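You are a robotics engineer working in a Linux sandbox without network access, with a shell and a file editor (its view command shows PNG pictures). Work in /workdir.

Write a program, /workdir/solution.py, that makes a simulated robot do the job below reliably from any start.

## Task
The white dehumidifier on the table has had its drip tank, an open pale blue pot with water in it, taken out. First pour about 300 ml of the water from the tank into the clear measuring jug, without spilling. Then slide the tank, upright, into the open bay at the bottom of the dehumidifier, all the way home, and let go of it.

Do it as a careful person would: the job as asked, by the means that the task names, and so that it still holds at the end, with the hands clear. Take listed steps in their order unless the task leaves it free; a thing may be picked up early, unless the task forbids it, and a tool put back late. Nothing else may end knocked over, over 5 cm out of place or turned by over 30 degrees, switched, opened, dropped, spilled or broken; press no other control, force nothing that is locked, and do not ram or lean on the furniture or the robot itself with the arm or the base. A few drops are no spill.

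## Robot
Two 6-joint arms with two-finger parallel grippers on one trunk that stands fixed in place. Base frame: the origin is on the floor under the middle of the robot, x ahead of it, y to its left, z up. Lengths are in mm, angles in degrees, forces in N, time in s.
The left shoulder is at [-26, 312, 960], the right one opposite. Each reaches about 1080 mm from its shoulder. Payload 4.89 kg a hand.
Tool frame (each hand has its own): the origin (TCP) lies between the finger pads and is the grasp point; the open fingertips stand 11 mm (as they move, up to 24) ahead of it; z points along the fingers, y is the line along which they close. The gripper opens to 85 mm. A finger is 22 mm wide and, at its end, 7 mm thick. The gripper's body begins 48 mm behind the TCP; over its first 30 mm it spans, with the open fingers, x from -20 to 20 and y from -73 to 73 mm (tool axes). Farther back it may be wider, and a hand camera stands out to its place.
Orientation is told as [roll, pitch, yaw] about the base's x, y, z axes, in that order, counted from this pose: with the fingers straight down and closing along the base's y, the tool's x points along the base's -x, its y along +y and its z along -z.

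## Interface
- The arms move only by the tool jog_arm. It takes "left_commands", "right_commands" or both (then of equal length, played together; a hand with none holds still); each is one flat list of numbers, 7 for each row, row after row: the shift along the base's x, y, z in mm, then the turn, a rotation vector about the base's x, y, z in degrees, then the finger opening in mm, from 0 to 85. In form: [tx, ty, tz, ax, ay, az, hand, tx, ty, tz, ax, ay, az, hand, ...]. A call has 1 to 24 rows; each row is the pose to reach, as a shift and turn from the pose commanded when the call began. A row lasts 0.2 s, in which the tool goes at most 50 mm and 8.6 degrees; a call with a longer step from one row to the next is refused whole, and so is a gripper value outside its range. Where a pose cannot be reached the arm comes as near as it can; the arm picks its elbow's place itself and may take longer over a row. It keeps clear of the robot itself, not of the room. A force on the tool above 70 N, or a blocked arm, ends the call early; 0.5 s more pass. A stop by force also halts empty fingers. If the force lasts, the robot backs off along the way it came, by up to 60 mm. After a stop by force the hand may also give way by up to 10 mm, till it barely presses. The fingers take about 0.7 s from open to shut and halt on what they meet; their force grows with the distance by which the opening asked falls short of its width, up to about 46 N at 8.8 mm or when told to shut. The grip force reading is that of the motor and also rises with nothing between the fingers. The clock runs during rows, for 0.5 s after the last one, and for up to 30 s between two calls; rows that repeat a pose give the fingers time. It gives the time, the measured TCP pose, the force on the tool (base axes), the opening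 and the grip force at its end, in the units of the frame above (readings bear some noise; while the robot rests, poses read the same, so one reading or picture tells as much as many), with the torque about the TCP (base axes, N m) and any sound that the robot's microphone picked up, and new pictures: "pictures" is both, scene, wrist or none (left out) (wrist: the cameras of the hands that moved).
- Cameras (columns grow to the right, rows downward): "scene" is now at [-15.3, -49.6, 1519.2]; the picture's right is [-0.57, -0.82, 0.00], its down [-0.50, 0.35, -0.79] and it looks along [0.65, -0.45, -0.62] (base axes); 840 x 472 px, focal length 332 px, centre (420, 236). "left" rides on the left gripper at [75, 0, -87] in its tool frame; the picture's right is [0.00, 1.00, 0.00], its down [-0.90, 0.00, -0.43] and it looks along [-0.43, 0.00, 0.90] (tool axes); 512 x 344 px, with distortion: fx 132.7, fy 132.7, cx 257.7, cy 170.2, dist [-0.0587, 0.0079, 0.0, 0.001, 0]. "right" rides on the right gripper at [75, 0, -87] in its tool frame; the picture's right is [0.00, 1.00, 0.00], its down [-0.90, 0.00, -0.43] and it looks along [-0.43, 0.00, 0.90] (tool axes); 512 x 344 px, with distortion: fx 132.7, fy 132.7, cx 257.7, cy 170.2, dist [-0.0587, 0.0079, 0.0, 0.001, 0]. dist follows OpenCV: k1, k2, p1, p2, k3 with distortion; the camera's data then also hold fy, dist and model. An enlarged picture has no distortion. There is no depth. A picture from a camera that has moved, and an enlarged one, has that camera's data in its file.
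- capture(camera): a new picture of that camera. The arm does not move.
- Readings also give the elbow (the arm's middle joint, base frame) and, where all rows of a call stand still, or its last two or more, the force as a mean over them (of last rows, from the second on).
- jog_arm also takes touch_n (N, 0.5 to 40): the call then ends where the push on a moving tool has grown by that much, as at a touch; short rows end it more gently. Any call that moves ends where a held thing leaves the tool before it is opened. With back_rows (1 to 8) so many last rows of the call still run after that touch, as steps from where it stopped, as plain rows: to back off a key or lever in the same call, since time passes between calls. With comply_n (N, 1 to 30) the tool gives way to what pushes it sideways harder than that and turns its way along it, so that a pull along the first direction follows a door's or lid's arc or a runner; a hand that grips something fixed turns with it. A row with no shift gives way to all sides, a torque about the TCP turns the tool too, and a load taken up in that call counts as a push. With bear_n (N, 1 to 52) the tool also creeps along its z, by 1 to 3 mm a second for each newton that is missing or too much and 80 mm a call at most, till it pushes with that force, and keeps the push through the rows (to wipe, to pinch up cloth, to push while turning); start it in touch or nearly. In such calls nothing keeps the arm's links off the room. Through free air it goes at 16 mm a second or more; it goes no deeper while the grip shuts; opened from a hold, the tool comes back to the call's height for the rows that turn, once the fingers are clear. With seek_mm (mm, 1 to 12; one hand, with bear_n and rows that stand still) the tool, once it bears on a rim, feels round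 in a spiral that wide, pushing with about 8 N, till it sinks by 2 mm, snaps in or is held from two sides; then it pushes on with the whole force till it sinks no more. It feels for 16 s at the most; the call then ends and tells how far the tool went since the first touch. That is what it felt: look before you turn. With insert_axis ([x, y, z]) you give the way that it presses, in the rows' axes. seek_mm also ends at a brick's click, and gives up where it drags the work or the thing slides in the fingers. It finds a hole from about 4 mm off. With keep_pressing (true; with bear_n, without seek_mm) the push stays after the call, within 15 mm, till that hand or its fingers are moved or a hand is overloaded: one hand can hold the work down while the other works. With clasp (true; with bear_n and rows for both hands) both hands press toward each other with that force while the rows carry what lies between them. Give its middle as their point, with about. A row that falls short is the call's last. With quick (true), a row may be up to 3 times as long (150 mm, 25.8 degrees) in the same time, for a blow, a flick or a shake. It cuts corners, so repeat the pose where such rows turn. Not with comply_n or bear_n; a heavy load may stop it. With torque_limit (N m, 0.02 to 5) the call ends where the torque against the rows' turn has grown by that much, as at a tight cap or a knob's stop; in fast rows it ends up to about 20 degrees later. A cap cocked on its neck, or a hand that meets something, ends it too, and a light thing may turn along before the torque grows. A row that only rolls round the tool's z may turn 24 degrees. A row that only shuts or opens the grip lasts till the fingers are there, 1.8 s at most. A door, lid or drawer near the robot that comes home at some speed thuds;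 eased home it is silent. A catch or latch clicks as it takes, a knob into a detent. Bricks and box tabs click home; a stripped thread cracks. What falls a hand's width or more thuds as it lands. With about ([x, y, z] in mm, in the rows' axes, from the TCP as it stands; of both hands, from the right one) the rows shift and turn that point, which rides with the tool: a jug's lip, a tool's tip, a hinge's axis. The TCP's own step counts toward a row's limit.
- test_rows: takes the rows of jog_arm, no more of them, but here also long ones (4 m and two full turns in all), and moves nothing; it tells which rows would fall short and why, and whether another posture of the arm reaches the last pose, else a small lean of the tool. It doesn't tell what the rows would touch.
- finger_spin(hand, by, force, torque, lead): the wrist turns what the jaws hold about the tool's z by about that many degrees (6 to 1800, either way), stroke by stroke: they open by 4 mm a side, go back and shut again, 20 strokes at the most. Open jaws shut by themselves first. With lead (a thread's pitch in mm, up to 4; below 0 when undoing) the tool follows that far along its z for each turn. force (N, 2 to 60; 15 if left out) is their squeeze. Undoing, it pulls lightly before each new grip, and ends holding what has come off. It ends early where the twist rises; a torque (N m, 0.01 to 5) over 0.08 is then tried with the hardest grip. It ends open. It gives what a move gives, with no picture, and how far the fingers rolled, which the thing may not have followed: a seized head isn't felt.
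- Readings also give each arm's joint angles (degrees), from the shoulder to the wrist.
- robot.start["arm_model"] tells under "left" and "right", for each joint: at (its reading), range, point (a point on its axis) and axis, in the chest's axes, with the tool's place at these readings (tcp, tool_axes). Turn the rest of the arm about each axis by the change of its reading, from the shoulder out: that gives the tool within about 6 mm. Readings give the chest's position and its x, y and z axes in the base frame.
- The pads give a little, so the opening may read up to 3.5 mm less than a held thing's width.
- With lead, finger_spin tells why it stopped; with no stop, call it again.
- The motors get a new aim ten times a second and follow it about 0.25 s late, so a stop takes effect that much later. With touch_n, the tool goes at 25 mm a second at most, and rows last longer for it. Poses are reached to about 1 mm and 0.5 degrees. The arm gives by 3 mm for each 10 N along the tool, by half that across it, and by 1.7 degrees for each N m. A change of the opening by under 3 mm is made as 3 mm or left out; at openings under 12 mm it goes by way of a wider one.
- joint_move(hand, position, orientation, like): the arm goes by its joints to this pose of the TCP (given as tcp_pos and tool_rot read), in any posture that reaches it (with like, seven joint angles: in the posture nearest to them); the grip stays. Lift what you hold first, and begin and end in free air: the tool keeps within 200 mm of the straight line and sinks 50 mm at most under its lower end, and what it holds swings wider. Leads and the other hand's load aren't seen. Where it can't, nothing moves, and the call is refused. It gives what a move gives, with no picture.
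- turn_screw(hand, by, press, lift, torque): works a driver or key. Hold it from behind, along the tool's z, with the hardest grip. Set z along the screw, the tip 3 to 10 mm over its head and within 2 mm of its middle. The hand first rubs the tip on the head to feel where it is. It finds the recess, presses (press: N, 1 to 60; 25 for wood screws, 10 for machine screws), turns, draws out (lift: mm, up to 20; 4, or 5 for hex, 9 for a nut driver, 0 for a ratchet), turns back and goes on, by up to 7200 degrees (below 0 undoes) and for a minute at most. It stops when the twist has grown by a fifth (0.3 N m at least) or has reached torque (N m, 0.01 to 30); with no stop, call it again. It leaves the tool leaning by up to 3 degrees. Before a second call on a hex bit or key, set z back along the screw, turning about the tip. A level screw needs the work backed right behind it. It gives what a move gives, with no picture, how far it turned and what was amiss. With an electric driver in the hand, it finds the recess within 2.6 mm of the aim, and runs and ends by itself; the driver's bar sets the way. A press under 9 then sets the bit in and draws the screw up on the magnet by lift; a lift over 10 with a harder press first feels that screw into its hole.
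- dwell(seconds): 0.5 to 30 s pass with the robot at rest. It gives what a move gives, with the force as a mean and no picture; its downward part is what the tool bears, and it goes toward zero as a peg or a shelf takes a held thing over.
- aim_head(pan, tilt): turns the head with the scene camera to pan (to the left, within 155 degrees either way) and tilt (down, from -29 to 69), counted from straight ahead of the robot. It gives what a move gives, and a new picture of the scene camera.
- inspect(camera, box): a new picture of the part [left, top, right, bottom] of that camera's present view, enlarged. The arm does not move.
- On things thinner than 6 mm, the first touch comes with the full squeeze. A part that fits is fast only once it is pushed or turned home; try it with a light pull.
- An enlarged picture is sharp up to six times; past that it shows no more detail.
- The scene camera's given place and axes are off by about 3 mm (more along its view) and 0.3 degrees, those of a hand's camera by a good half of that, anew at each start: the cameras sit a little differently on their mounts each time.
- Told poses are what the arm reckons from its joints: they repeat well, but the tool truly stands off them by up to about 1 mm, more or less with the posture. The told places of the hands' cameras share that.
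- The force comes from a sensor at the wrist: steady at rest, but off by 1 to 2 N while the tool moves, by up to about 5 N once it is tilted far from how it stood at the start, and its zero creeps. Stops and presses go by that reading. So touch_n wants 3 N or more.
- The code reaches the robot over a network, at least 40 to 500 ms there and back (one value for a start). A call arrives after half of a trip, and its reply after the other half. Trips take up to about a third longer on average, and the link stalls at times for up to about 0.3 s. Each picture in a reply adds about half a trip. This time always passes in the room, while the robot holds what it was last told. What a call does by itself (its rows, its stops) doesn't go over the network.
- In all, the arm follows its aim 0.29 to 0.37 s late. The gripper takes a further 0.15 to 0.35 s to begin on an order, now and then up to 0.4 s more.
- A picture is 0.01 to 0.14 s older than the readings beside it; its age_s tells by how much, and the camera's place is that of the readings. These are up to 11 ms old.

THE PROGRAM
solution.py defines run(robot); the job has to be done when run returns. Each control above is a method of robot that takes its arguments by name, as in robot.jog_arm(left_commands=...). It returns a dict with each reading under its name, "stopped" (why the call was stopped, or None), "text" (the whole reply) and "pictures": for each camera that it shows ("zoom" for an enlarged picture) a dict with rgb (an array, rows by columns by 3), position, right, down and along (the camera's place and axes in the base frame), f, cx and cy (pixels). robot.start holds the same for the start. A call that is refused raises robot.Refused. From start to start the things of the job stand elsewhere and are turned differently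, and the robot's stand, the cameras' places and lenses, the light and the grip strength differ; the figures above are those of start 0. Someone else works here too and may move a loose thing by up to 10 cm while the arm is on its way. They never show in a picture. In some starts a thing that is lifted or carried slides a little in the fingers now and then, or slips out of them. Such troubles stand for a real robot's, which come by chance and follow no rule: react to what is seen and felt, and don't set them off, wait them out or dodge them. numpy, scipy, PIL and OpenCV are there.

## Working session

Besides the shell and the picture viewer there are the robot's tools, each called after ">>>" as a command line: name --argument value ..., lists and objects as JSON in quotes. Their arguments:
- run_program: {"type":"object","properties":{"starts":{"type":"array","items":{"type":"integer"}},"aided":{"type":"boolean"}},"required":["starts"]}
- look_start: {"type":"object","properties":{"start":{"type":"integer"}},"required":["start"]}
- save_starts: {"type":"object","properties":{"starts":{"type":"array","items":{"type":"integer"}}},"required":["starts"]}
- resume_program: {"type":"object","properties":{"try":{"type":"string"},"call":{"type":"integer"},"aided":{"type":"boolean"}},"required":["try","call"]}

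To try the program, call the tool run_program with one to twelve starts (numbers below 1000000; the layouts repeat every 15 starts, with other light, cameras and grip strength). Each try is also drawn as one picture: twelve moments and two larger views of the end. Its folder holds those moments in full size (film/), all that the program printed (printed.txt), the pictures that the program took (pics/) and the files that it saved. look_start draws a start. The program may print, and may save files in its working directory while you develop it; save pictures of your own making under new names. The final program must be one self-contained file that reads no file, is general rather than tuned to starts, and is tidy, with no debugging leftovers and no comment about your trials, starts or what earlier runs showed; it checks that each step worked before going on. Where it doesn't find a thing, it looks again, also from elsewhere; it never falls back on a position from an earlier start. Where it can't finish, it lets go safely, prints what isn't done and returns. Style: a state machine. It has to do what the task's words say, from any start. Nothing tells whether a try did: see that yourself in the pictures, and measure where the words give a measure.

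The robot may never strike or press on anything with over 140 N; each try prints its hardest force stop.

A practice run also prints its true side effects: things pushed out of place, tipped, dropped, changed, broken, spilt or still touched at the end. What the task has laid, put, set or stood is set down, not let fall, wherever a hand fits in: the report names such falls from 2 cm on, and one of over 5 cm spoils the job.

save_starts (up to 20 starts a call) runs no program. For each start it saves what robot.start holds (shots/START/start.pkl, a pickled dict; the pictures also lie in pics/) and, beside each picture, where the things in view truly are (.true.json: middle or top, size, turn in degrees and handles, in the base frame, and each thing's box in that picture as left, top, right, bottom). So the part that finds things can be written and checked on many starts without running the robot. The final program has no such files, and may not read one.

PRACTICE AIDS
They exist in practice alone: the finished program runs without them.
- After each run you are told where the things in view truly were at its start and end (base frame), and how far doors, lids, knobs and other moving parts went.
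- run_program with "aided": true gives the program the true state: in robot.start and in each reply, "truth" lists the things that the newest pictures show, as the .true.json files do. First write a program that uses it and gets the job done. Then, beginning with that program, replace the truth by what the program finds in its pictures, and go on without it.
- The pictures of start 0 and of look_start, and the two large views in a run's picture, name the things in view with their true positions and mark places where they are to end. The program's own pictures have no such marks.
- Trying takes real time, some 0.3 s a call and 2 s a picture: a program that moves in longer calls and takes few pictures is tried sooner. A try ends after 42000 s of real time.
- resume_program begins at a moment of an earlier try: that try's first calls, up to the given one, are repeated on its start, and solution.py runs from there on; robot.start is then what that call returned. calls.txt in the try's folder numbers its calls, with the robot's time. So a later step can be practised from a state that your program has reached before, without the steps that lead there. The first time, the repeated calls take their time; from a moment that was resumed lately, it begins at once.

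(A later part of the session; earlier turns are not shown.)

>>> run_program --starts '[120,121,126,124,106,107,6,131,133,129,127,132]' --aided true

```text
start 120: the program ran to its end; ended at 486 s after 208 calls; force stops 0; side effects: none; picture: runs/021_start120/film.png
truly, at the start (base frame, mm): dehumidifier tank middle [977.0, -317.0, 960.0], turned -38.0 degrees; measuring jug middle [490.0, -458.0, 952.0], turned 89.0 degrees; dehumidifier bay top [1071.0, -131.0, 910.0], turned -45.0 degrees
truly, at the end (base frame, mm): dehumidifier tank middle [1082.0, -119.0, 990.0], turned 8.0 degrees; measuring jug middle [490.0, -458.0, 952.0], turned 89.0 degrees; dehumidifier fan middle [958.0, -145.0, 1270.0], turned to -0.0 degrees (shut 0.0, open 360.0); dehumidifier dial middle [1067.0, -262.0, 1245.0], turned to 0.0 degrees (shut 0.0, open 120.0); dehumidifier middle [1096.0, -106.0, 1130.0], turned -45.0 degrees; lint roller middle [778.0, -552.0, 906.0], turned -45.0 degrees
truly, parts that move: dehumidifier fan turns from 0 (shut) to 360 (open) degrees: -0 at the start, -0 to -0 on the way, -0 at the end; dehumidifier dial turns from 0 (shut) to 120 (open) degrees: 0 at the start, 0 to 0 on the way, 0 at the end; laundry scale tare button slides from 0 (shut) to 2 (open) mm: -0 at the start, -0 to -0 on the way, -0 at the end; stain spray trigger turns from 0 (shut) to 20 (open) degrees: -0 at the start, -0 to -0 on the way, -0 at the end; iron heat dial turns from 0 (shut) to 270 (open) degrees: 0 at the start, 0 to 0 on the way, 0 at the end
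c19 t32 find_tank pt.72 at [198.   65.1 160. ] err [4.5 1.9 0.1]
~~ c27 pick t=48.0 [-2.9 -2.  -0.7] tilt 0 0 op 40.4
~~ c28 pick t=49.6 [ 1.2 -0.6 -0.9] tilt 0 0 op 2.8
c34 t60 pick ft.64 fh-0.08 fh.3 w465 p0 lag0.0 lean6
~~ c35 measure t=69.2 [ 1.4 -1.5 -7.6] tilt 0 0 op 2.8
c41 t79 measure sj.41/.2 fh8.07 w465 p0 lag0.0
~~ c43 pour t=93.3 [  0.2  -1.  -13.8] tilt 1 0 op 2.8
c46 t100 pour fh13.1
pour: the tank has slid in the fingers
~~ c47 put_down t=101.6 [ 0.8 -1.1  0.1] tilt 52 52 op 2.8
~~ c52 put_down t=122.0 [ 0.4 -0.5 -7.5] tilt 1 0 op 2.8
c56 t134 put_down at [203.6  66.5 160. ] err [-0.6 -0.3  0.1]
c68 t154 find_tank pt.73 at [203.6  66.5 160. ] err [-4.3  0.8 -1.4]
~~ c76 pick t=171.2 [1.9 2.5 1.6] tilt 0 0 op 40.0
c83 t183 pick ft.67 fh-4.14 fh-3.74 w472 p0 lag0.0 lean-6
c90 t203 measure sj.39/.23 fh1.87 w472 p0 lag0.0
~~ c99 pour t=232.2 [ 0.7  0.4 -9.1] tilt 26 25 op 2.8
c100 t236 pour fh-3.13 tilt73.6
~~ c102 measure t=244.4 [  0.6   0.1 -16. ] tilt 3 0 op 2.8
c108 t254 measure sj.38/.23 fh13.72 w472 p0 lag0.0
measure: the tank has slid in the fingers
~~ c109 put_down t=255.4 [0.6 0.1 2. ] tilt 3 0 op 2.8
~~ c111 put_down t=261.6 [ 0.4 -0.6 -5.5] tilt 3 0 op 2.8
c116 t274 put_down at [222.   45.3 160. ] err [ 1.7  2.  -1.4]
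c128 t293 find_tank pt.7 at [222.   45.3 160. ] err [ 3.3  2.6 -0.1]
~~ c136 pick t=308.9 [-3.  -1.8  1.2] tilt 0 0 op 40.0
~~ c138 pick t=312.5 [ 0.8 -0.5  0.4] tilt 0 0 op 5.6
c143 t320 pick ft.63 fh-1.3 fh-1.02 w473 p0 lag0.0 lean-0
c150 t338 measure sj.39/.21 fh.7 w473 p0 lag0.0
c160 t373 pour fh-0.88 tilt73.6
c167 t394 measure sj.38/.21 w173 p300 lag0.0
~~ c170 put_down t=400.8 [ 0.5 -3.3 -3.3] tilt 0 0 op 4.4
c174 t413 put_down at [223.4  43.8 160. ] err [ 2.1  3.1 -0.1]
c180 t422 find_tank pt.71 at [223.4  43.8 160. ] err [ 2.8  2.5 -2. ]
~~ c188 pick t=437.9 [-1.8 -2.6  1.8] tilt 0 0 op 40.0
~~ c189 pick t=439.4 [ 2.9 -1.9  3.4] tilt 1 1 op 7.6
~~ c190 pick t=441.4 [1.2 4.1 1.4] tilt 5 1 op 6.0
c191 t441 pick ft.66 fh-2.5 w173 p300 lag0.0 lean28
~~ c194 enter_bay t=448.4 [ 2.2  9.5 -1. ] tilt 8 0 op 5.2
~~ c201 enter_bay t=462.5 [ 1.8 14.8 -5.4] tilt 0 0 op 40.0
c202 t468 enter_bay fh-0.7 at [ 65.1   9.9 190. ] err [  7.2 -13.6  -2. ]
c208 t486 find_tank pt.7 at [-16.3  -0.7 190. ] err [ 2.3 -2.3 -2. ]
The jug holds about 300 ml.
The tank is home in the bay.

start 121: the program ran to its end; ended at 709 s after 315 calls; force stops 0; side effects: none; picture: runs/021_start121/film.png
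truly, at the start (base frame, mm): dehumidifier tank middle [760.0, -368.0, 960.0], turned 51.0 degrees; measuring jug middle [403.0, -634.0, 952.0], turned 131.0 degrees; dehumidifier bay top [1071.0, -202.0, 910.0], turned -45.0 degrees
truly, at the end (base frame, mm): dehumidifier tank middle [1082.0, -192.0, 990.0], turned -12.0 degrees; measuring jug middle [403.0, -634.0, 952.0], turned 131.0 degrees; dehumidifier dial middle [1067.0, -333.0, 1245.0], turned to 0.0 degrees (shut 0.0, open 120.0); dehumidifier fan middle [958.0, -216.0, 1270.0], turned to -0.0 degrees (shut 0.0, open 360.0); dehumidifier middle [1096.0, -177.0, 1130.0], turned -45.0 degrees
truly, parts that move: dehumidifier fan turns from 0 (shut) to 360 (open) degrees: -0 at the start, -0 to -0 on the way, -0 at the end; dehumidifier dial turns from 0 (shut) to 120 (open) degrees: 0 at the start, 0 to 0 on the way, 0 at the end; laundry scale tare button slides from 0 (shut) to 2 (open) mm: -0 at the start, -0 to -0 on the way, -0 at the end; iron heat dial turns from 0 (shut) to 270 (open) degrees: 0 at the start, 0 to 0 on the way, 0 at the end; stain spray trigger turns from 0 (shut) to 20 (open) degrees: -0 at the start, -0 to -0 on the way, -0 at the end
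 op 3.2
c110 t218 pick ft.62 fh3.6 fh2.15 w528 p0 lag0.0 lean0
~~ c112 measure t=230.3 [ 0.6 -3.9 -3.6] tilt 1 0 op 2.9
c117 t237 measure sj.38/.17 fh4.21 w528 p0 lag0.0
~~ c119 pour t=250.3 [  0.6  -3.8 -18.9] tilt 25 25 op 2.9
c121 t254 pour fh20.25
pour: the tank has slid in the fingers
~~ c122 put_down t=255.2 [ 0.7 -4.1 -2. ] tilt 50 51 op 2.9
~~ c123 put_down t=258.9 [ 0.3 -3.5 -6.5] tilt 26 26 op 2.9
c133 t288 put_down at [ 330.9 -106.1  160. ] err [-1.9 -2.  -0.5]
c145 t306 find_tank pt.75 at [ 330.9 -106.1  160. ] err [ 1.1  0.4 -0.7]
~~ c153 pick t=322.0 [ 0.5  1.1 -0.4] tilt 0 0 op 40.1
~~ c155 pick t=327.0 [ -0.2   2.4 -30.1] tilt 0 0 op 4.8
c160 t335 pick ft.6 fh7.8 fh31.94 w528 p0 lag0.0 lean0
pick: the tank has slid in the fingers
~~ c161 put_down t=336.8 [ 0.3  2.4 -2.9] tilt 0 0 op 4.8
c165 t346 put_down at [ 328.8 -106.8  160. ] err [ 3.1 -0.5 -0.7]
c177 t366 find_tank pt.69 at [ 328.8 -106.8  160. ] err [ 1.1 -0.2 -1.6]
~~ c185 pick t=383.4 [-1.8 -0.8  1.6] tilt 0 0 op 40.1
c192 t395 pick ft.67 fh.48 fh.28 w522 p0 lag0.0 lean-0
~~ c195 measure t=408.4 [1.7 1.1 2.2] tilt 0 0 op 2.9
c199 t413 measure sj.41/.17 fh.31 w522 p0 lag0.0
~~ c200 pour t=421.3 [ 0.8  1.3 -5.9] tilt 0 0 op 2.9
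c209 t446 pour fh8.61 tilt71.6
~~ c211 measure t=456.0 [  0.6   1.  -12.4] tilt 0 0 op 2.9
c217 t466 measure sj.42/.21 fh14.15 w522 p0 lag0.0
measure: the tank has slid in the fingers
~~ c218 put_down t=467.3 [0.8 1.8 1.9] tilt 0 0 op 2.9
c224 t485 put_down at [ 332.3 -106.1  160. ] err [-1.  -1.4 -1.6]
c236 t504 find_tank pt.68 at [ 332.3 -106.1  160. ] err [-0.4  1.  -1.6]
~~ c244 pick t=519.5 [0.7 0.7 1.5] tilt 0 0 op 40.1
c251 t532 pick ft.62 fh.32 fh.19 w549 p0 lag0.0 lean0
c258 t554 measure sj.4/.18 fh.18 w549 p0 lag0.0
~~ c259 pour t=564.2 [ 1.1 -0.6 -3.4] tilt 0 0 op 2.9
c267 t585 pour fh5.63 tilt70.5
c273 t602 measure sj.39/.17 w249 p300 lag0.0
c283 t625 put_down at [ 333.  -106.8  160. ] err [-1.1 -0.2 -1.6]
c289 t634 find_tank pt.66 at [ 333.  -106.8  160. ] err [-0.6  1.9 -0.3]
~~ c297 pick t=650.9 [-1.9 -0.6  0.1] tilt 0 0 op 40.1
~~ c298 pick t=652.8 [ 2.6 -2.4  0.4] tilt 0 1 op 6.5
c300 t655 pick ft.68 fh3.79 w249 p300 lag0.0 lean28
~~ c301 enter_bay t=663.3 [-1.4  3.2  6.1] tilt 6 0 op 6.1
~~ c308 enter_bay t=685.0 [-4.8  5.5  3.1] tilt 1 0 op 40.1
c309 t691 enter_bay fh-6.37 at [ 55.9   3.5 190. ] err [ 8.6 -3.5 -0.3]
c315 t709 find_tank pt.64 at [-14.8   0.7 190. ] err [ 1.2 -0.3 -0.3]
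The jug holds about 300 ml.
The tank is home in the bay.

start 126: the program ran to its end; ended at 683 s after 282 calls; force stops 0; side effects: none; picture: runs/021_start126/film.png
truly, at the start (base frame, mm): dehumidifier tank middle [695.0, -377.0, 960.0], turned 8.0 degrees; measuring jug middle [297.0, -668.0, 952.0], turned 132.0 degrees; dehumidifier bay top [930.0, -272.0, 910.0], turned -45.0 degrees
truly, at the end (base frame, mm): dehumidifier tank middle [944.0, -265.0, 990.0], turned 169.0 degrees; measuring jug middle [297.0, -668.0, 952.0], turned 132.0 degrees; dehumidifier fan middle [817.0, -286.0, 1270.0], turned to -0.0 degrees (shut 0.0, open 360.0); dehumidifier dial middle [926.0, -403.0, 1245.0], turned to 0.0 degrees (shut 0.0, open 120.0); dehumidifier middle [955.0, -247.0, 1130.0], turned -45.0 degrees
truly, parts that move: dehumidifier fan turns from 0 (shut) to 360 (open) degrees: -0 at the start, -0 to -0 on the way, -0 at the end; dehumidifier dial turns from 0 (shut) to 120 (open) degrees: 0 at the start, 0 to 0 on the way, 0 at the end; laundry scale tare button slides from 0 (shut) to 2 (open) mm: -0 at the start, -0 to -0 on the way, -0 at the end; iron heat dial turns from 0 (shut) to 270 (open) degrees: 0 at the start, 0 to 0 on the way, 0 at the end
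t_down at [240.4 -87.7 160. ] err [ 0.  -0.3  0.4]
c158 t381 find_tank pt.72 at [240.4 -87.7 160. ] err [-2.1  0.5  0.5]
~~ c166 pick t=398.8 [-0.8 -0.9 -0.6] tilt 0 0 op 40.0
c173 t411 pick ft.55 fh4.28 fh4.27 w443 p0 lag0.0 lean0
c180 t433 measure sj.4/.2 fh4.14 w443 p0 lag0.0
~~ c181 pour t=442.2 [ 1.3 -3.8 -6.3] tilt 0 0 op 2.8
~~ c185 pour t=453.3 [  1.   -4.2 -11.6] tilt 52 53 op 2.8
c190 t468 pour fh13.3 tilt74.9
~~ c191 measure t=474.4 [  1.1  -2.9 -16.6] tilt 1 0 op 2.8
c197 t488 measure sj.41/.21 w143 p300 lag0.0
c206 t511 put_down at [241.1 -89.8 160. ] err [-0.6  2.4  0.5]
c212 t522 find_tank pt.71 at [241.1 -89.8 160. ] err [3.4 3.4 1.3]
~~ c220 pick t=540.8 [-0.6  1.5 -1.9] tilt 0 0 op 40.0
~~ c221 pick t=542.8 [ 2.3 -1.3 -0.7] tilt 1 0 op 5.6
~~ c222 pick t=544.8 [  1.5  -0.7 -71.2] tilt 0 0 op 0.0
.. c222 pick t=544.8 {} stopped in row 6 (right hand): the held thing left the tool; the commanded pose is now the
c222 t545 pick ft.68 w143 p300 lag0.0 lean28
pick: the right arm was stopped: stopped in row 6 (right hand): the held thing left the tool; the commanded pose is now the measured one
c225 t549 put_down at [241.8 -87.7 160. ] err [-0.4 -1.2  1.3]
c231 t562 find_tank pt.68 at [241.8 -87.7 160. ] err [-1.9  4.1 -6.2]
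~~ c239 pick t=582.2 [0.8 1.4 6. ] tilt 0 0 op 40.0
~~ c240 pick t=584.0 [ 2.5 -4.3  7.5] tilt 1 1 op 7.6
~~ c241 pick t=586.3 [ 20.6   1.2 -64.6] tilt 0 1 op 0.0
.. c241 pick t=586.3 {} stopped in row 6 (right hand): the held thing left the tool; the commanded pose is now the
c241 t586 pick ft.71 w143 p300 lag0.0 lean28
pick: the right arm was stopped: stopped in row 6 (right hand): the held thing left the tool; the commanded pose is now the measured one
c244 t590 put_down at [229.8 -74.2 160. ] err [ 13.3 -13.6  -6.2]
c250 t602 find_tank pt.65 at [229.8 -74.2 160. ] err [ 2.1  3.9 -1.1]
~~ c258 pick t=621.6 [0.1 2.  1. ] tilt 0 0 op 40.0
c261 t626 pick ft.75 fh.48 w143 p300 lag0.0 lean28
~~ c263 enter_bay t=639.2 [-0.8  8.1 -2.2] tilt 5 0 op 6.4
~~ c272 enter_bay t=659.5 [-2.4  7.9  1.7] tilt 0 0 op 39.2
c273 t661 enter_bay fh8.32 at [ 61.5  13.4 190. ] err [  2.9 -11.6  -1.1]
enter_bay: the hand caught on something as it drew off the tank
c274 t662 put_down at [ 61.5  13.4 190. ] err [  2.9 -11.6  -1.1]
The tank is not home yet.
c276 t666 find_tank pt.72 at [ 66.5  11.3 190. ] err [ 0.9 -4.3 -1.1]
c282 t683 find_tank pt.72 at [-14.8   4.9 190. ] err [-3.7 -2.2 -1.1]
The jug holds about 300 ml.
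The tank is home in the bay.

start 124: the program ran to its end; ended at 560 s after 258 calls; force stops 0; side effects: none; picture: runs/021_start124/film.png
truly, at the start (base frame, mm): dehumidifier tank middle [801.0, -499.0, 960.0], turned 172.0 degrees; measuring jug middle [260.0, -650.0, 952.0], turned -116.0 degrees; dehumidifier bay top [930.0, -272.0, 910.0], turned -45.0 degrees
truly, at the end (base frame, mm): dehumidifier tank middle [939.0, -261.0, 990.0], turned 50.0 degrees; measuring jug middle [260.0, -650.0, 952.0], turned -116.0 degrees; dehumidifier fan middle [817.0, -286.0, 1270.0], turned to -0.0 degrees (shut 0.0, open 360.0); dehumidifier dial middle [926.0, -403.0, 1245.0], turned to 0.0 degrees (shut 0.0, open 120.0); dehumidifier middle [955.0, -247.0, 1130.0], turned -45.0 degrees
truly, parts that move: dehumidifier fan turns from 0 (shut) to 360 (open) degrees: -0 at the start, -0 to -0 on the way, -0 at the end; dehumidifier dial turns from 0 (shut) to 120 (open) degrees: 0 at the start, 0 to 0 on the way, 0 at the end; laundry scale tare button slides from 0 (shut) to 2 (open) mm: -0 at the start, -0 to -0 on the way, -0 at the end
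k t=48.8 [-1.1 -1.  -0.9] tilt 0 0 op 40.4
c34 t60 pick ft.75 fh-0.02 fh.86 w438 p0 lag0.0 lean-0
The jug has been moved.
c41 t81 measure sj.23/.17 fh1.45 w438 p0 lag0.0
c48 t102 put_down at [252.4  68.6 160. ] err [-0.  -1.2  1.3]
c60 t121 find_tank pt.71 at [252.4  68.6 160. ] err [0.9 0.2 1.1]
~~ c68 pick t=136.5 [-0.9  0.3 -0.9] tilt 0 0 op 40.0
~~ c69 pick t=138.2 [ 1.1  5.4 -0.8] tilt 0 0 op 3.6
c75 t148 pick ft.73 fh-0.26 fh.53 w417 p0 lag0.0 lean-0
c82 t168 measure sj.27/.19 fh2.1 w417 p0 lag0.0
~~ c84 pour t=179.4 [ 0.6  4.2 -6.2] tilt 1 0 op 2.8
~~ c92 pour t=201.0 [  0.5   4.1 -10.8] tilt 1 0 op 2.8
c92 t201 pour fh7.13 tilt76.1
~~ c93 measure t=206.5 [  0.    3.8 -17.4] tilt 1 0 op 2.8
c100 t219 measure sj.32/.18 fh15.89 w417 p0 lag0.0
measure: the tank has slid in the fingers
~~ c101 put_down t=220.8 [ 0.7  4.  -0.6] tilt 1 0 op 2.8
c107 t240 put_down at [256.   70.7 160. ] err [-3.1 -3.3  1.1]
c119 t257 find_tank pt.71 at [256.   70.7 160. ] err [0.7 1.2 1.3]
c119 t257 pick w417 p0 lag0.0
pick: found no way to take the tank
c120 t258 put_down at [256.   70.7 160. ] err [0.7 1.2 1.3]
c132 t278 find_tank pt.76 at [256.   70.7 160. ] err [0.3 0.6 1.2]
~~ c140 pick t=293.6 [-0.8 -1.2 -1.4] tilt 0 0 op 40.0
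~~ c141 pick t=295.3 [ 0.8  3.5 -0.9] tilt 0 0 op 2.8
c147 t304 pick ft.75 fh.18 fh.84 w422 p0 lag0.0 lean-0
~~ c148 measure t=315.6 [ 0.7  3.6 -8. ] tilt 0 0 op 2.8
The jug has been moved.
c154 t325 measure sj.24/.17 fh8.73 w422 p0 lag0.0
c164 t349 put_down at [260.2  72.1 160. ] err [-3.1 -2.9  1.2]
c176 t367 find_tank pt.72 at [260.2  72.1 160. ] err [0.6 1.1 1.2]
~~ c184 pick t=382.1 [-0.9 -0.5  0. ] tilt 0 0 op 40.0
~~ c185 pick t=383.9 [ 0.9 -4.  -1.1] tilt 0 0 op 4.0
c191 t393 pick ft.71 fh.35 fh.54 w415 p0 lag0.0 lean-0
c198 t412 measure sj.27/.22 fh.35 w415 p0 lag0.0
c208 t445 pour fh.45 tilt76.2
~~ c210 measure t=455.1 [ 0.7 -3.3 -7.8] tilt 1 0 op 2.8
c215 t464 measure sj.29/.21 w115 p300 lag0.0
c225 t488 put_down at [260.9  68.6 160. ] err [0.8 3.7 1.2]
c231 t496 find_tank pt.71 at [260.9  68.6 160. ] err [0.5 1.2 1.3]
~~ c239 pick t=513.7 [-0.2 -0.1 -0.9] tilt 0 0 op 40.0
~~ c241 pick t=517.1 [ 1.2  7.8 -2.2] tilt 6 1 op 5.6
c242 t517 pick ft.75 fh2.05 w115 p300 lag0.0 lean28
~~ c251 enter_bay t=537.4 [-0.2 14.2 -6.8] tilt 0 0 op 39.6
c252 t543 enter_bay fh3.28 at [ 62.2  12.7 190. ] err [  3.9 -13.4   1.3]
c258 t560 find_tank pt.68 at [-14.1  -1.4 190. ] err [ 1.9 -0.4  1.3]
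The jug holds about 300 ml.
The tank is home in the bay.

start 106: the program ran to its end; ended at 404 s after 163 calls; force stops 0; side effects: none; picture: runs/021_start106/film.png
truly, at the start (base frame, mm): dehumidifier tank middle [760.0, -368.0, 960.0], turned 51.0 degrees; measuring jug middle [404.0, -634.0, 952.0], turned 131.0 degrees; dehumidifier bay top [1071.0, -201.0, 910.0], turned -45.0 degrees
truly, at the end (base frame, mm): dehumidifier tank middle [1082.0, -191.0, 990.0], turned -9.0 degrees; measuring jug middle [404.0, -634.0, 952.0], turned 131.0 degrees; dehumidifier fan middle [958.0, -215.0, 1270.0], turned to 0.0 degrees (shut 0.0, open 360.0); dehumidifier dial middle [1067.0, -333.0, 1245.0], turned to 0.0 degrees (shut 0.0, open 120.0); dehumidifier middle [1096.0, -176.0, 1130.0], turned -45.0 degrees; lint roller middle [778.0, -622.0, 906.0], turned -45.0 degrees
truly, parts that move: dehumidifier fan turns from 0 (shut) to 360 (open) degrees: -0 at the start, -0 to -0 on the way, 0 at the end; dehumidifier dial turns from 0 (shut) to 120 (open) degrees: 0 at the start, 0 to 0 on the way, 0 at the end; laundry scale tare button slides from 0 (shut) to 2 (open) mm: -0 at the start, -0 to -0 on the way, -0 at the end; iron heat dial turns from 0 (shut) to 270 (open) degrees: 0 at the start, 0 to 0 on the way, 0 at the end; stain spray trigger turns from 0 (shut) to 20 (open) degrees: -0 at the start, -0 to -0 on the way, -0 at the end
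c19 t32 find_tank pt.67 at [ 338.  -101.8  160. ] err [0.5 3.9 0.3]
~~ c27 pick t=48.9 [-2.3 -0.3 -0.3] tilt 0 0 op 40.5
~~ c28 pick t=50.8 [ 1.1 -5.4 -0.2] tilt 0 0 op 3.7
c34 t60 pick ft.66 fh.69 fh.73 w399 p0 lag0.0 lean0
c41 t80 measure sj.41/.19 fh-0.19 w399 p0 lag0.0
c50 t114 pour fh.17 tilt76.9
~~ c53 measure t=126.2 [ 0.2 -4.1 -9.9] tilt 0 0 op 2.8
c57 t131 measure sj.39/.18 fh8.4 w399 p0 lag0.0
c61 t147 pour fh12.95
pour: the tank has slid in the fingers
~~ c62 put_down t=148.2 [ 0.5 -4.1 -1. ] tilt 54 55 op 2.8
~~ c67 put_down t=166.6 [ 0.5 -3.9 -9.6] tilt 1 0 op 2.8
c72 t179 put_down at [341.5 -99.7 160. ] err [-4.  -0.2  0.3]
c84 t200 find_tank pt.66 at [341.5 -99.7 160. ] err [3.3 3.1 0.2]
~~ c92 pick t=217.2 [-1.9 -1.2 -0.3] tilt 0 0 op 40.0
c99 t229 pick ft.69 fh.42 fh.87 w367 p0 lag0.0 lean0
c106 t248 measure sj.39/.18 fh-0.94 w367 p0 lag0.0
~~ c114 pour t=276.7 [ 0.8 -0.8 -5.3] tilt 28 28 op 5.3
c115 t280 pour fh2.66 tilt78.6
c121 t298 measure sj.39/.18 w67 p300 lag0.0
c131 t321 put_down at [ 343.7 -101.8  160. ] err [-1.8  3.5  0.2]
c137 t330 find_tank pt.65 at [ 343.7 -101.8  160. ] err [4.9 2.  0.6]
~~ c145 pick t=347.9 [-0.3  2.4 -0.8] tilt 0 0 op 40.0
~~ c146 pick t=349.5 [ 1.5 -2.9 -0.6] tilt 0 1 op 6.9
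c148 t352 pick ft.74 fh-2.77 w67 p300 lag0.0 lean28
c157 t387 enter_bay fh.16 at [ 67.9  -0.  190. ] err [1.1 1.8 0.6]
c163 t404 find_tank pt.66 at [-14.8   0.7 190. ] err [-0.7  2.9  0.6]
The jug holds about 300 ml.
The tank is home in the bay.

start 107: the program ran to its end; ended at 343 s after 143 calls; force stops 0; side effects: none; picture: runs/021_start107/film.png
truly, at the start (base frame, mm): dehumidifier tank middle [895.0, -360.0, 960.0], turned 34.0 degrees; measuring jug middle [535.0, -477.0, 952.0], turned -31.0 degrees; dehumidifier bay top [1071.0, -130.0, 910.0], turned -45.0 degrees; driver charger middle [-2518.0, 2262.0, 936.0], turned 45.0 degrees
truly, at the end (base frame, mm): dehumidifier tank middle [1081.0, -118.0, 990.0], turned -15.0 degrees; measuring jug middle [535.0, -477.0, 952.0], turned -31.0 degrees; driver charger middle [-2518.0, 2262.0, 936.0], turned 45.0 degrees; dehumidifier fan middle [958.0, -145.0, 1270.0], turned to -0.0 degrees (shut 0.0, open 360.0); dehumidifier dial middle [1067.0, -262.0, 1245.0], turned to 0.0 degrees (shut 0.0, open 120.0); dehumidifier middle [1096.0, -106.0, 1130.0], turned -45.0 degrees; lint roller middle [782.0, -597.0, 906.0], turned -38.0 degrees
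truly, parts that move: dehumidifier fan turns from 0 (shut) to 360 (open) degrees: -0 at the start, -0 to -0 on the way, -0 at the end; dehumidifier dial turns from 0 (shut) to 120 (open) degrees: 0 at the start, 0 to 0 on the way, 0 at the end; stain spray trigger turns from 0 (shut) to 20 (open) degrees: -0 at the start, -0 to -0 on the way, -0 at the end; laundry scale tare button slides from 0 (shut) to 2 (open) mm: -0 at the start, -0 to -0 on the way, -0 at the end; iron heat dial turns from 0 (shut) to 270 (open) degrees: 0 at the start, 0 to 0 on the way, 0 at the end
c19 t32 find_tank pt.68 at [287.1  38.2 160. ] err [3.1 0.9 1.9]
~~ c27 pick t=48.4 [-0.5  0.8 -1.7] tilt 0 0 op 39.9
~~ c28 pick t=50.1 [ 2.3 -2.7 -1.5] tilt 0 0 op 2.7
~~ c29 pick t=52.2 [ 1.4 -2.8 -8.4] tilt 0 0 op 2.7
c34 t60 pick ft.73 fh7.86 fh7.74 w565 p0 lag0.0 lean0
c41 t78 measure sj.45/.18 fh8.92 w565 p0 lag0.0
~~ c46 pour t=95.9 [ -0.8  -3.9 -12.6] tilt 49 49 op 2.7
~~ c51 pour t=109.9 [  1.2  -4.3 -19.4] tilt 1 0 op 2.7
c51 t110 pour fh11.8 tilt69.9
~~ c57 measure t=128.4 [  1.   -2.5 -26.6] tilt 1 0 op 2.7
c59 t128 measure sj.46/.2 fh.88 w565 p0 lag0.0
~~ c69 pour t=158.9 [  1.   -3.6 -33. ] tilt 1 0 op 2.7
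c69 t159 pour fh4.31 tilt69.9
c76 t178 measure sj.46/.18 w265 p300 lag0.0
c83 t194 put_down at [288.5  35.4 160. ] err [-0.3  2.4  1.9]
c89 t205 find_tank pt.69 at [288.5  35.4 160. ] err [3.7 0.3 2.2]
~~ c97 pick t=222.1 [-0.8  0.8 -2.2] tilt 0 0 op 39.9
~~ c98 pick t=223.7 [ 3.1 -2.1 -2.6] tilt 0 0 op 6.3
c100 t226 pick ft.69 fh3.61 w265 p300 lag0.0 lean28
~~ c101 enter_bay t=234.7 [ 1.6  2.5 -4.6] tilt 3 0 op 5.1
~~ c103 enter_bay t=246.3 [ 2.3  6.9 -5.4] tilt 6 0 op 3.6
c106 t254 enter_bay fh5.18 at [ 71.4   7.8 195. ] err [217.4  28.4 -32.8]
enter_bay: the tank met something on its way into the bay
~~ c112 put_down t=271.8 [  4.3  10.2 -10.6] tilt 0 1 op 39.9
c113 t275 put_down at [289.2  46.  160. ] err [ -0.9 -10.2   2.2]
c119 t283 find_tank pt.71 at [289.2  46.  160. ] err [ 0.8 -0.8  2.4]
~~ c127 pick t=299.9 [ 0.9  1.5 -1.9] tilt 0 0 op 39.9
~~ c129 pick t=303.6 [ 1.5  8.4 -2.7] tilt 4 1 op 6.3
c130 t304 pick ft.73 fh1.56 w265 p300 lag0.0 lean28
~~ c136 enter_bay t=319.4 [ 1.5 11.4 -8.4] tilt 0 0 op 39.9
c137 t325 enter_bay fh4.34 at [ 60.1   9.2 190. ] err [  6.  -10.8   2.4]
c143 t342 find_tank pt.64 at [-15.6  -1.4 190. ] err [0.4 1.4 2.4]
The jug holds about 300 ml.
The tank is home in the bay.

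start 6: the program ran to its end; ended at 339 s after 174 calls; force stops 0; side effects: lint roller was pushed out of place; picture: runs/021_start6/film.png
truly, at the start (base frame, mm): dehumidifier tank middle [695.0, -377.0, 960.0], turned 8.0 degrees; measuring jug middle [297.0, -668.0, 952.0], turned 132.0 degrees; dehumidifier bay top [930.0, -272.0, 910.0], turned -45.0 degrees
truly, at the end (base frame, mm): dehumidifier tank middle [316.0, -883.0, 971.0], turned -7.0 degrees; measuring jug middle [297.0, -668.0, 952.0], turned 132.0 degrees; dehumidifier bay top [930.0, -272.0, 910.0], turned -45.0 degrees
truly, parts that move: dehumidifier fan turns from 0 (shut) to 360 (open) degrees: -0 at the start, -0 to -0 on the way, -0 at the end; dehumidifier dial turns from 0 (shut) to 120 (open) degrees: 0 at the start, 0 to 0 on the way, 0 at the end; stain spray trigger turns from 0 (shut) to 20 (open) degrees: -0 at the start, -0 to -0 on the way, -0 at the end; iron heat dial turns from 0 (shut) to 270 (open) degrees: 0 at the start, 0 to 0 on the way, 0 at the end; laundry scale tare button slides from 0 (shut) to 2 (open) mm: -0 at the start, -0 to -0 on the way, -0 at the end
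our fh12.91
pour: the tank has slid in the fingers
~~ c72 put_down t=139.5 [ 0.6 -2.7 -2.6] tilt 51 52 op 2.8
~~ c73 put_down t=143.1 [-0.1 -2.1 -9.2] tilt 26 26 op 2.8
~~ c77 put_down t=158.7 [  0.6  -2.3 -13.3] tilt 0 0 op 2.8
c84 t174 put_down at [246.8 -87.  160. ] err [-1.5  0.5  2.8]
c96 t193 find_tank pt.69 at [246.8 -87.  160. ] err [-0.8  0.3  1.5]
~~ c104 pick t=210.0 [-0.2  1.2 -1.2] tilt 0 0 op 40.0
~~ c106 pick t=214.1 [  6.6   2.8 -53.4] tilt 5 0 op 3.6
c111 t221 pick ft.63 fh-2.64 fh-4.12 w476 p0 lag0.0 lean0
c119 t244 measure sj.4/.21 fh-3.97 w476 p0 lag0.0
~~ c121 pour t=256.3 [  9.4   4.  -59.4] tilt 7 1 op 3.2
~~ c123 pour t=263.2 [ -7.3   4.  -44.9] tilt 47 52 op 3.2
~~ c128 pour t=273.4 [  -0.    -6.5 -109.3] tilt 9 26 op 0.0
.. c128 pour t=273.4 {} stopped in row 14 (right hand): the held thing left the tool; the commanded pose is now th
c128 t273 pour fh.58 tilt73.5
pour: the right arm was stopped: stopped in row 14 (right hand): the held thing left the tool; the commanded pose is now the measured one
~~ c129 put_down t=274.4 [ -12.3  -18.  -105.5] tilt 10 26 op 0.0
c131 t277 put_down at [866.2  -2.1 171. ] err [-57.1 -46.   -9.5]
The tank does not seem to stand where it was.
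c143 t296 find_tank pt.37 at [866.2  -2.1 171. ] err [-57.1 -46.   -9.5]
The tank does not seem to stand where it was.
c145 t298 find_tank pt.39 at [866.2  -2.1 171. ] err [-57.1 -46.   -9.5]
The tank does not seem to stand where it was.
c147 t300 find_tank pt.39 at [866.2  -2.1 171. ] err [-57.1 -46.   -9.5]
c149 t302 find_tank pt.41 at [866.2  -2.1 171. ] err [-3.3 -9.9 -9.5]
The tank has been moved.
c155 t313 pick ft.15 w476 p0 lag0.0
The tank does not seem to stand where it was.
c157 t316 find_tank pt.37 at [866.2  -2.1 171. ] err [-3.3 -9.9 -9.5]
c159 t318 find_tank pt.46 at [866.2  -2.1 171. ] err [106.   87.7  -9.5]
The tank has been moved.
c165 t329 pick ft.08 w476 p0 lag0.0
The tank does not seem to stand where it was.
c167 t333 find_tank pt.3 at [866.2  -2.1 171. ] err [106.   87.7  -9.5]
The tank does not seem to stand where it was.
c169 t335 find_tank pt.35 at [866.2  -2.1 171. ] err [106.   87.7  -9.5]
The tank does not seem to stand where it was.
c171 t337 find_tank pt.34 at [866.2  -2.1 171. ] err [106.   87.7  -9.5]
The tank does not seem to stand where it was.
c173 t338 find_tank pt.3 at [866.2  -2.1 171. ] err [106.   87.7  -9.5]
c174 t339 give_up
The jug holds about 0 ml.
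Not done: pouring 300 ml into the jug.
Not done: sliding the tank home.

start 131: the program ran to its end; ended at 307 s after 115 calls; force stops 0; side effects: none; picture: runs/021_start131/film.png
truly, at the start (base frame, mm): dehumidifier tank middle [884.0, 510.0, 960.0], turned 14.0 degrees; measuring jug middle [721.0, 170.0, 952.0], turned 111.0 degrees; dehumidifier bay top [850.0, 865.0, 910.0], turned 0.0 degrees
truly, at the end (base frame, mm): dehumidifier tank middle [852.0, 881.0, 990.0], turned -49.0 degrees; measuring jug middle [721.0, 170.0, 952.0], turned 111.0 degrees; dehumidifier fan middle [780.0, 775.0, 1270.0], turned to 0.0 degrees (shut 0.0, open 360.0); dehumidifier dial middle [940.0, 769.0, 1245.0], turned to 0.0 degrees (shut 0.0, open 120.0); dehumidifier middle [850.0, 900.0, 1130.0], turned 0.0 degrees
truly, parts that move: dehumidifier fan turns from 0 (shut) to 360 (open) degrees: -0 at the start, -0 to -0 on the way, 0 at the end; dehumidifier dial turns from 0 (shut) to 120 (open) degrees: 0 at the start, 0 to 0 on the way, 0 at the end; stain spray trigger turns from 0 (shut) to 20 (open) degrees: -0 at the start, -0 to -0 on the way, -0 at the end; laundry scale tare button slides from 0 (shut) to 2 (open) mm: -0 at the start, -0 to -0 on the way, -0 at the end
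c19 t33 find_tank pt.69 at [355.  34. 160.] err [0.6 3.  1.6]
~~ c27 pick t=52.9 [-3.8 -0.2 -2.4] tilt 0 0 op 40.5
~~ c28 pick t=54.8 [ 1.3 -2.3 -2.3] tilt 0 0 op 2.7
c34 t65 pick ft.72 fh1.57 fh1.49 w397 p0 lag0.0 lean0
c41 t81 measure sj.52/.21 fh2.64 w397 p0 lag0.0
c51 t116 pour fh1.78 tilt77.1
c59 t140 measure sj.5/.22 fh2.82 w397 p0 lag0.0
c69 t175 pour fh1.62 tilt77.1
c76 t196 measure sj.52/.21 w97 p300 lag0.0
c83 t216 put_down at [359.  31. 160.] err [-0.1  2.4  1.6]
c89 t228 find_tank pt.7 at [359.  31. 160.] err [ 3.6 -2.5  1.4]
~~ c97 pick t=246.2 [ 2.9  1.3 -0.8] tilt 0 0 op 40.0
c100 t251 pick ft.78 fh-2.63 w97 p300 lag0.0 lean28
c109 t288 enter_bay fh-2.75 at [ 74.   1. 190.] err [1.1 0.1 1.4]
c115 t307 find_tank pt.71 at [-16.   2. 190.] err [1.6 2.7 1.4]
The jug holds about 300 ml.
The tank is home in the bay.

start 133: the program ran to its end; ended at 290 s after 113 calls; force stops 0; side effects: none; picture: runs/021_start133/film.png
truly, at the start (base frame, mm): dehumidifier tank middle [383.0, -963.0, 960.0], turned 14.0 degrees; measuring jug middle [225.0, -704.0, 952.0], turned -77.0 degrees; dehumidifier bay top [615.0, -850.0, 910.0], turned -90.0 degrees
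truly, at the end (base frame, mm): dehumidifier tank middle [629.0, -856.0, 990.0], turned -21.0 degrees; measuring jug middle [225.0, -704.0, 952.0], turned -77.0 degrees; driver charger middle [-230.0, 3380.0, 936.0], turned 0.0 degrees; dehumidifier fan middle [525.0, -780.0, 1270.0], turned to 0.0 degrees (shut 0.0, open 360.0); dehumidifier dial middle [519.0, -940.0, 1245.0], turned to 0.0 degrees (shut 0.0, open 120.0); dehumidifier middle [650.0, -850.0, 1130.0], turned -90.0 degrees
truly, parts that move: dehumidifier fan turns from 0 (shut) to 360 (open) degrees: -0 at the start, -0 to -0 on the way, 0 at the end; dehumidifier dial turns from 0 (shut) to 120 (open) degrees: 0 at the start, 0 to 0 on the way, 0 at the end; stain spray trigger turns from 0 (shut) to 20 (open) degrees: -0 at the start, -0 to -0 on the way, -0 at the end; laundry scale tare button slides from 0 (shut) to 2 (open) mm: -0 at the start, -0 to -0 on the way, -0 at the end
c19 t36 find_tank pt.7 at [232. 113. 160.] err [ 0.1  5.7 -1.5]
~~ c27 pick t=53.5 [ 2.  -2.4  1.1] tilt 0 0 op 40.0
~~ c28 pick t=55.2 [1.4 4.8 1.5] tilt 0 0 op 2.9
c34 t65 pick ft.73 fh.02 fh-0.04 w409 p0 lag0.0 lean0
c41 t85 measure sj.35/.24 fh.18 w409 p0 lag0.0
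c51 t120 pour fh.26 tilt76.4
c59 t140 measure sj.35/.24 fh.24 w409 p0 lag0.0
c69 t174 pour fh-0.49 tilt76.4
c76 t194 measure sj.35/.25 w109 p300 lag0.0
c83 t214 put_down at [234. 118. 160.] err [-4.2 -1.7 -1.5]
c89 t224 find_tank pt.7 at [234. 118. 160.] err [-0.2  5.7 -3. ]
~~ c97 pick t=243.9 [ 2.6 -0.9  3.1] tilt 0 0 op 40.0
~~ c98 pick t=245.8 [2.6 3.8 4.6] tilt 0 1 op 7.6
c100 t248 pick ft.72 fh-0.17 w109 p300 lag0.0 lean-28
c107 t271 enter_bay fh-2.29 at [ 68.   9. 190.] err [-2.  -2.8 -3. ]
c113 t289 find_tank pt.54 at [-14.   6. 190.] err [-7.1  0.2 -3. ]
The jug holds about 300 ml.
The tank is home in the bay.

start 129: the program ran to its end; ended at 309 s after 115 calls; force stops 0; side effects: none; picture: runs/021_start129/film.png
truly, at the start (base frame, mm): dehumidifier tank middle [278.0, 1098.0, 960.0], turned -15.0 degrees; measuring jug middle [200.0, 742.0, 952.0], turned 145.0 degrees; driver charger middle [-2405.0, -2375.0, 936.0], turned 135.0 degrees
truly, at the end (base frame, mm): dehumidifier tank middle [-22.0, 1223.0, 990.0], turned -155.0 degrees; measuring jug middle [200.0, 742.0, 952.0], turned 145.0 degrees; driver charger middle [-2405.0, -2375.0, 936.0], turned 135.0 degrees; dehumidifier middle [-35.0, 1237.0, 1130.0], turned 45.0 degrees; lint roller middle [410.0, 919.0, 906.0], turned 45.0 degrees; laundry scale tare button middle [388.0, 1258.0, 899.0], slid to -0.0 (shut 0.0, open 2.0)
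truly, parts that move: dehumidifier fan turns from 0 (shut) to 360 (open) degrees: -0 at the start, -0 to -0 on the way, -0 at the end; dehumidifier dial turns from 0 (shut) to 120 (open) degrees: 0 at the start, 0 to 0 on the way, 0 at the end; laundry scale tare button slides from 0 (shut) to 2 (open) mm: -0 at the start, -0 to -0 on the way, -0 at the end; stain spray trigger turns from 0 (shut) to 20 (open) degrees: -0 at the start, -0 to -0 on the way, -0 at the end
c19 t34 find_tank pt.69 at [285.  122.3 160. ] err [ 1.8  3.5 -0.8]
~~ c27 pick t=52.0 [-2.   0.1  0.5] tilt 0 0 op 40.0
~~ c28 pick t=53.9 [1.5 4.1 0.5] tilt 0 0 op 3.1
c34 t64 pick ft.66 fh-0.99 fh-0.88 w511 p0 lag0.0 lean0
c41 t85 measure sj.41/.21 fh-1.66 w511 p0 lag0.0
c51 t120 pour fh-1.55 tilt72.0
c59 t141 measure sj.42/.21 fh-1.57 w511 p0 lag0.0
c69 t175 pour fh-1.59 tilt72.0
c76 t196 measure sj.42/.23 w211 p300 lag0.0
c83 t217 put_down at [288.5 127.3 160. ] err [-1.5 -3.1 -0.8]
c89 t231 find_tank pt.7 at [288.5 127.3 160. ] err [ 0.9 -1.  -0.5]
~~ c97 pick t=249.6 [ 2.3 -0.6 -0.1] tilt 0 0 op 40.0
c100 t254 pick ft.65 fh-1.32 w211 p300 lag0.0 lean28
c109 t292 enter_bay fh.39 at [ 72.1  -2.8 190. ] err [-3.8  2.  -0.5]
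c115 t309 find_tank pt.65 at [-15.6  -1.4 190. ] err [ 0.6  1.4 -0.5]
The jug holds about 300 ml.
The tank is home in the bay.

start 127: the program ran to its end; ended at 421 s after 191 calls; force stops 0; side effects: none; picture: runs/021_start127/film.png
truly, at the start (base frame, mm): dehumidifier tank middle [960.0, -390.0, 960.0], turned 160.0 degrees; measuring jug middle [444.0, -483.0, 952.0], turned 166.0 degrees; dehumidifier bay top [1071.0, -130.0, 910.0], turned -45.0 degrees
truly, at the end (base frame, mm): dehumidifier tank middle [1084.0, -121.0, 990.0], turned 174.0 degrees; measuring jug middle [444.0, -483.0, 952.0], turned 166.0 degrees; dehumidifier fan middle [958.0, -145.0, 1270.0], turned to 0.0 degrees (shut 0.0, open 360.0); dehumidifier dial middle [1067.0, -262.0, 1245.0], turned to 0.0 degrees (shut 0.0, open 120.0); dehumidifier middle [1096.0, -106.0, 1130.0], turned -45.0 degrees; lint roller middle [778.0, -551.0, 906.0], turned -45.0 degrees
truly, parts that move: dehumidifier fan turns from 0 (shut) to 360 (open) degrees: -0 at the start, -0 to -0 on the way, 0 at the end; dehumidifier dial turns from 0 (shut) to 120 (open) degrees: 0 at the start, 0 to 0 on the way, 0 at the end; stain spray trigger turns from 0 (shut) to 20 (open) degrees: -0 at the start, -0 to -0 on the way, -0 at the end; laundry scale tare button slides from 0 (shut) to 2 (open) mm: -0 at the start, -0 to -0 on the way, -0 at the end; iron heat dial turns from 0 (shut) to 270 (open) degrees: 0 at the start, 0 to 0 on the way, 0 at the end
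0.1  2.  -1.3]
~~ c27 pick t=46.3 [-1.5  2.3  0.7] tilt 0 0 op 40.0
~~ c28 pick t=47.9 [ 0.3 -3.1  0.6] tilt 0 0 op 4.0
c34 t58 pick ft.69 fh2.42 fh3.35 w488 p0 lag0.0 lean0
c41 t76 measure sj.34/.19 fh4.09 w488 p0 lag0.0
c51 t109 pour fh1.88 tilt73.0
c59 t127 measure sj.34/.19 fh4.37 w488 p0 lag0.0
~~ c60 pour t=133.2 [ 2.  -2.9 -6. ] tilt 1 0 op 2.9
~~ c61 pour t=136.4 [  2.   -4.5 -11.3] tilt 1 0 op 2.9
c64 t145 pour fh13.62
pour: the tank has slid in the fingers
~~ c65 put_down t=145.8 [ 1.8 -4.2 -0.6] tilt 51 51 op 2.9
~~ c69 put_down t=159.1 [ 2.1 -3.3 -4.7] tilt 1 0 op 2.9
~~ c72 put_down t=169.6 [ 0.4 -2.3 -8.2] tilt 1 1 op 2.9
c76 t176 put_down at [263.8  99.7 160. ] err [-0.2  3.1 -1.3]
c88 t195 find_tank pt.69 at [263.8  99.7 160. ] err [-0.5  0.8 -0.6]
~~ c96 pick t=210.7 [-1.   3.   0.1] tilt 0 0 op 40.0
~~ c97 pick t=212.2 [ 1.5 -4.5  0.3] tilt 0 0 op 3.2
c103 t221 pick ft.68 fh3.97 fh1.45 w520 p0 lag0.0 lean0
c110 t239 measure sj.34/.33 fh4.05 w520 p0 lag0.0
~~ c111 pour t=246.7 [ 2.4 -4.1 -3.9] tilt 1 0 op 2.9
c120 t269 pour fh6.21 tilt71.7
~~ c122 measure t=277.7 [  1.1  -3.9 -10.3] tilt 1 0 op 2.9
c127 t287 measure sj.34/.32 w220 p300 lag0.0
c135 t306 put_down at [263.   93.3 160. ] err [ 1.7  3.9 -0.6]
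c141 t315 find_tank pt.7 at [263.   93.3 160. ] err [-0.2  1.4 -0.8]
~~ c149 pick t=330.8 [-0.6 -2.3  0.9] tilt 0 0 op 40.0
~~ c151 pick t=334.3 [ 24.5   4.4 -70.2] tilt 0 1 op 0.0
.. c151 pick t=334.3 {} stopped in row 6 (right hand): the held thing left the tool; the commanded pose is now the
c151 t334 pick ft.74 w220 p300 lag0.0 lean28
pick: the right arm was stopped: stopped in row 6 (right hand): the held thing left the tool; the commanded pose is now the measured one
c154 t338 put_down at [265.9 117.4 160. ] err [ -3.2 -22.9  -0.8]
c160 t346 find_tank pt.67 at [265.9 117.4 160. ] err [ 0.5  1.2 -1.3]
~~ c168 pick t=361.6 [-0.8 -2.4  1.1] tilt 0 0 op 40.0
~~ c170 pick t=366.0 [ 2.6 -5.4  0.2] tilt 2 1 op 7.2
c171 t366 pick ft.75 fh3.19 w220 p300 lag0.0 lean28
~~ c180 enter_bay t=397.6 [ -0.2 -10.1   0.9] tilt 0 1 op 39.2
c181 t399 enter_bay fh4.89 at [ 69.3  -5.7 190. ] err [-5.7  7.2 -1.3]
enter_bay: the hand caught on something as it drew off the tank
c182 t400 put_down at [ 69.3  -5.7 190. ] err [-5.7  7.2 -1.3]
The tank is not home yet.
c184 t404 find_tank pt.66 at [ 69.3  -5.7 190. ] err [ 3.5 -1.8 -1.3]
c191 t420 find_tank pt.65 at [-15.6   2.8 190. ] err [-0.3 -1.3 -1.3]
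The jug holds about 300 ml.
The tank is home in the bay.

start 132: the program ran to its end; ended at 339 s after 116 calls; force stops 0; side effects: none; picture: runs/021_start132/film.png
truly, at the start (base frame, mm): dehumidifier tank middle [974.0, -364.0, 960.0], turned 129.0 degrees; measuring jug middle [448.0, -479.0, 952.0], turned -101.0 degrees; dehumidifier bay top [1071.0, -130.0, 910.0], turned -45.0 degrees
truly, at the end (base frame, mm): dehumidifier tank middle [1081.0, -120.0, 990.0], turned 79.0 degrees; measuring jug middle [448.0, -479.0, 952.0], turned -101.0 degrees; dehumidifier dial middle [1067.0, -262.0, 1245.0], turned to 0.0 degrees (shut 0.0, open 120.0); dehumidifier fan middle [958.0, -145.0, 1270.0], turned to 0.0 degrees (shut 0.0, open 360.0); dehumidifier middle [1096.0, -106.0, 1130.0], turned -45.0 degrees; lint roller middle [778.0, -551.0, 906.0], turned -45.0 degrees
truly, parts that move: dehumidifier fan turns from 0 (shut) to 360 (open) degrees: -0 at the start, -0 to -0 on the way, 0 at the end; dehumidifier dial turns from 0 (shut) to 120 (open) degrees: 0 at the start, 0 to 0 on the way, 0 at the end; laundry scale tare button slides from 0 (shut) to 2 (open) mm: -0 at the start, -0 to -0 on the way, -0 at the end; stain spray trigger turns from 0 (shut) to 20 (open) degrees: -0 at the start, -0 to -0 on the way, -0 at the end
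c19 t37 find_tank pt.71 at [234.1  96.9 160. ] err [ 1.1  2.1 -0.5]
~~ c27 pick t=55.9 [-1.2 -0.9  0.7] tilt 0 0 op 39.9
~~ c28 pick t=57.7 [1.2 2.3 0.7] tilt 0 0 op 4.8
c34 t70 pick ft.7 fh1.01 fh.45 w403 p0 lag0.0 lean-0
c41 t91 measure sj.41/.19 fh1.16 w403 p0 lag0.0
c51 t132 pour fh. tilt76.8
c59 t156 measure sj.41/.19 fh1.36 w403 p0 lag0.0
c69 t194 pour fh.19 tilt76.8
c76 t218 measure sj.41/.19 w103 p300 lag0.0
c83 t242 put_down at [238.3  96.9 160. ] err [-3.  -0.7 -0.5]
c89 t255 find_tank pt.72 at [238.3  96.9 160. ] err [-0.4  2.3 -0.8]
~~ c97 pick t=273.3 [-1.4 -2.1  0.8] tilt 0 0 op 39.9
c100 t277 pick ft.77 fh-1.09 w103 p300 lag0.0 lean28
~~ c106 enter_bay t=304.1 [ 2.1 -0.7  2.1] tilt 1 0 op 7.5
c110 t320 enter_bay fh-0.63 at [ 67.9   1.4 190. ] err [-0.5 -0.8 -0.8]
c116 t338 find_tank pt.66 at [-14.1   0.  190. ] err [ 1.6  0.6 -0.8]
The jug holds about 300 ml.
The tank is home in the bay.
```

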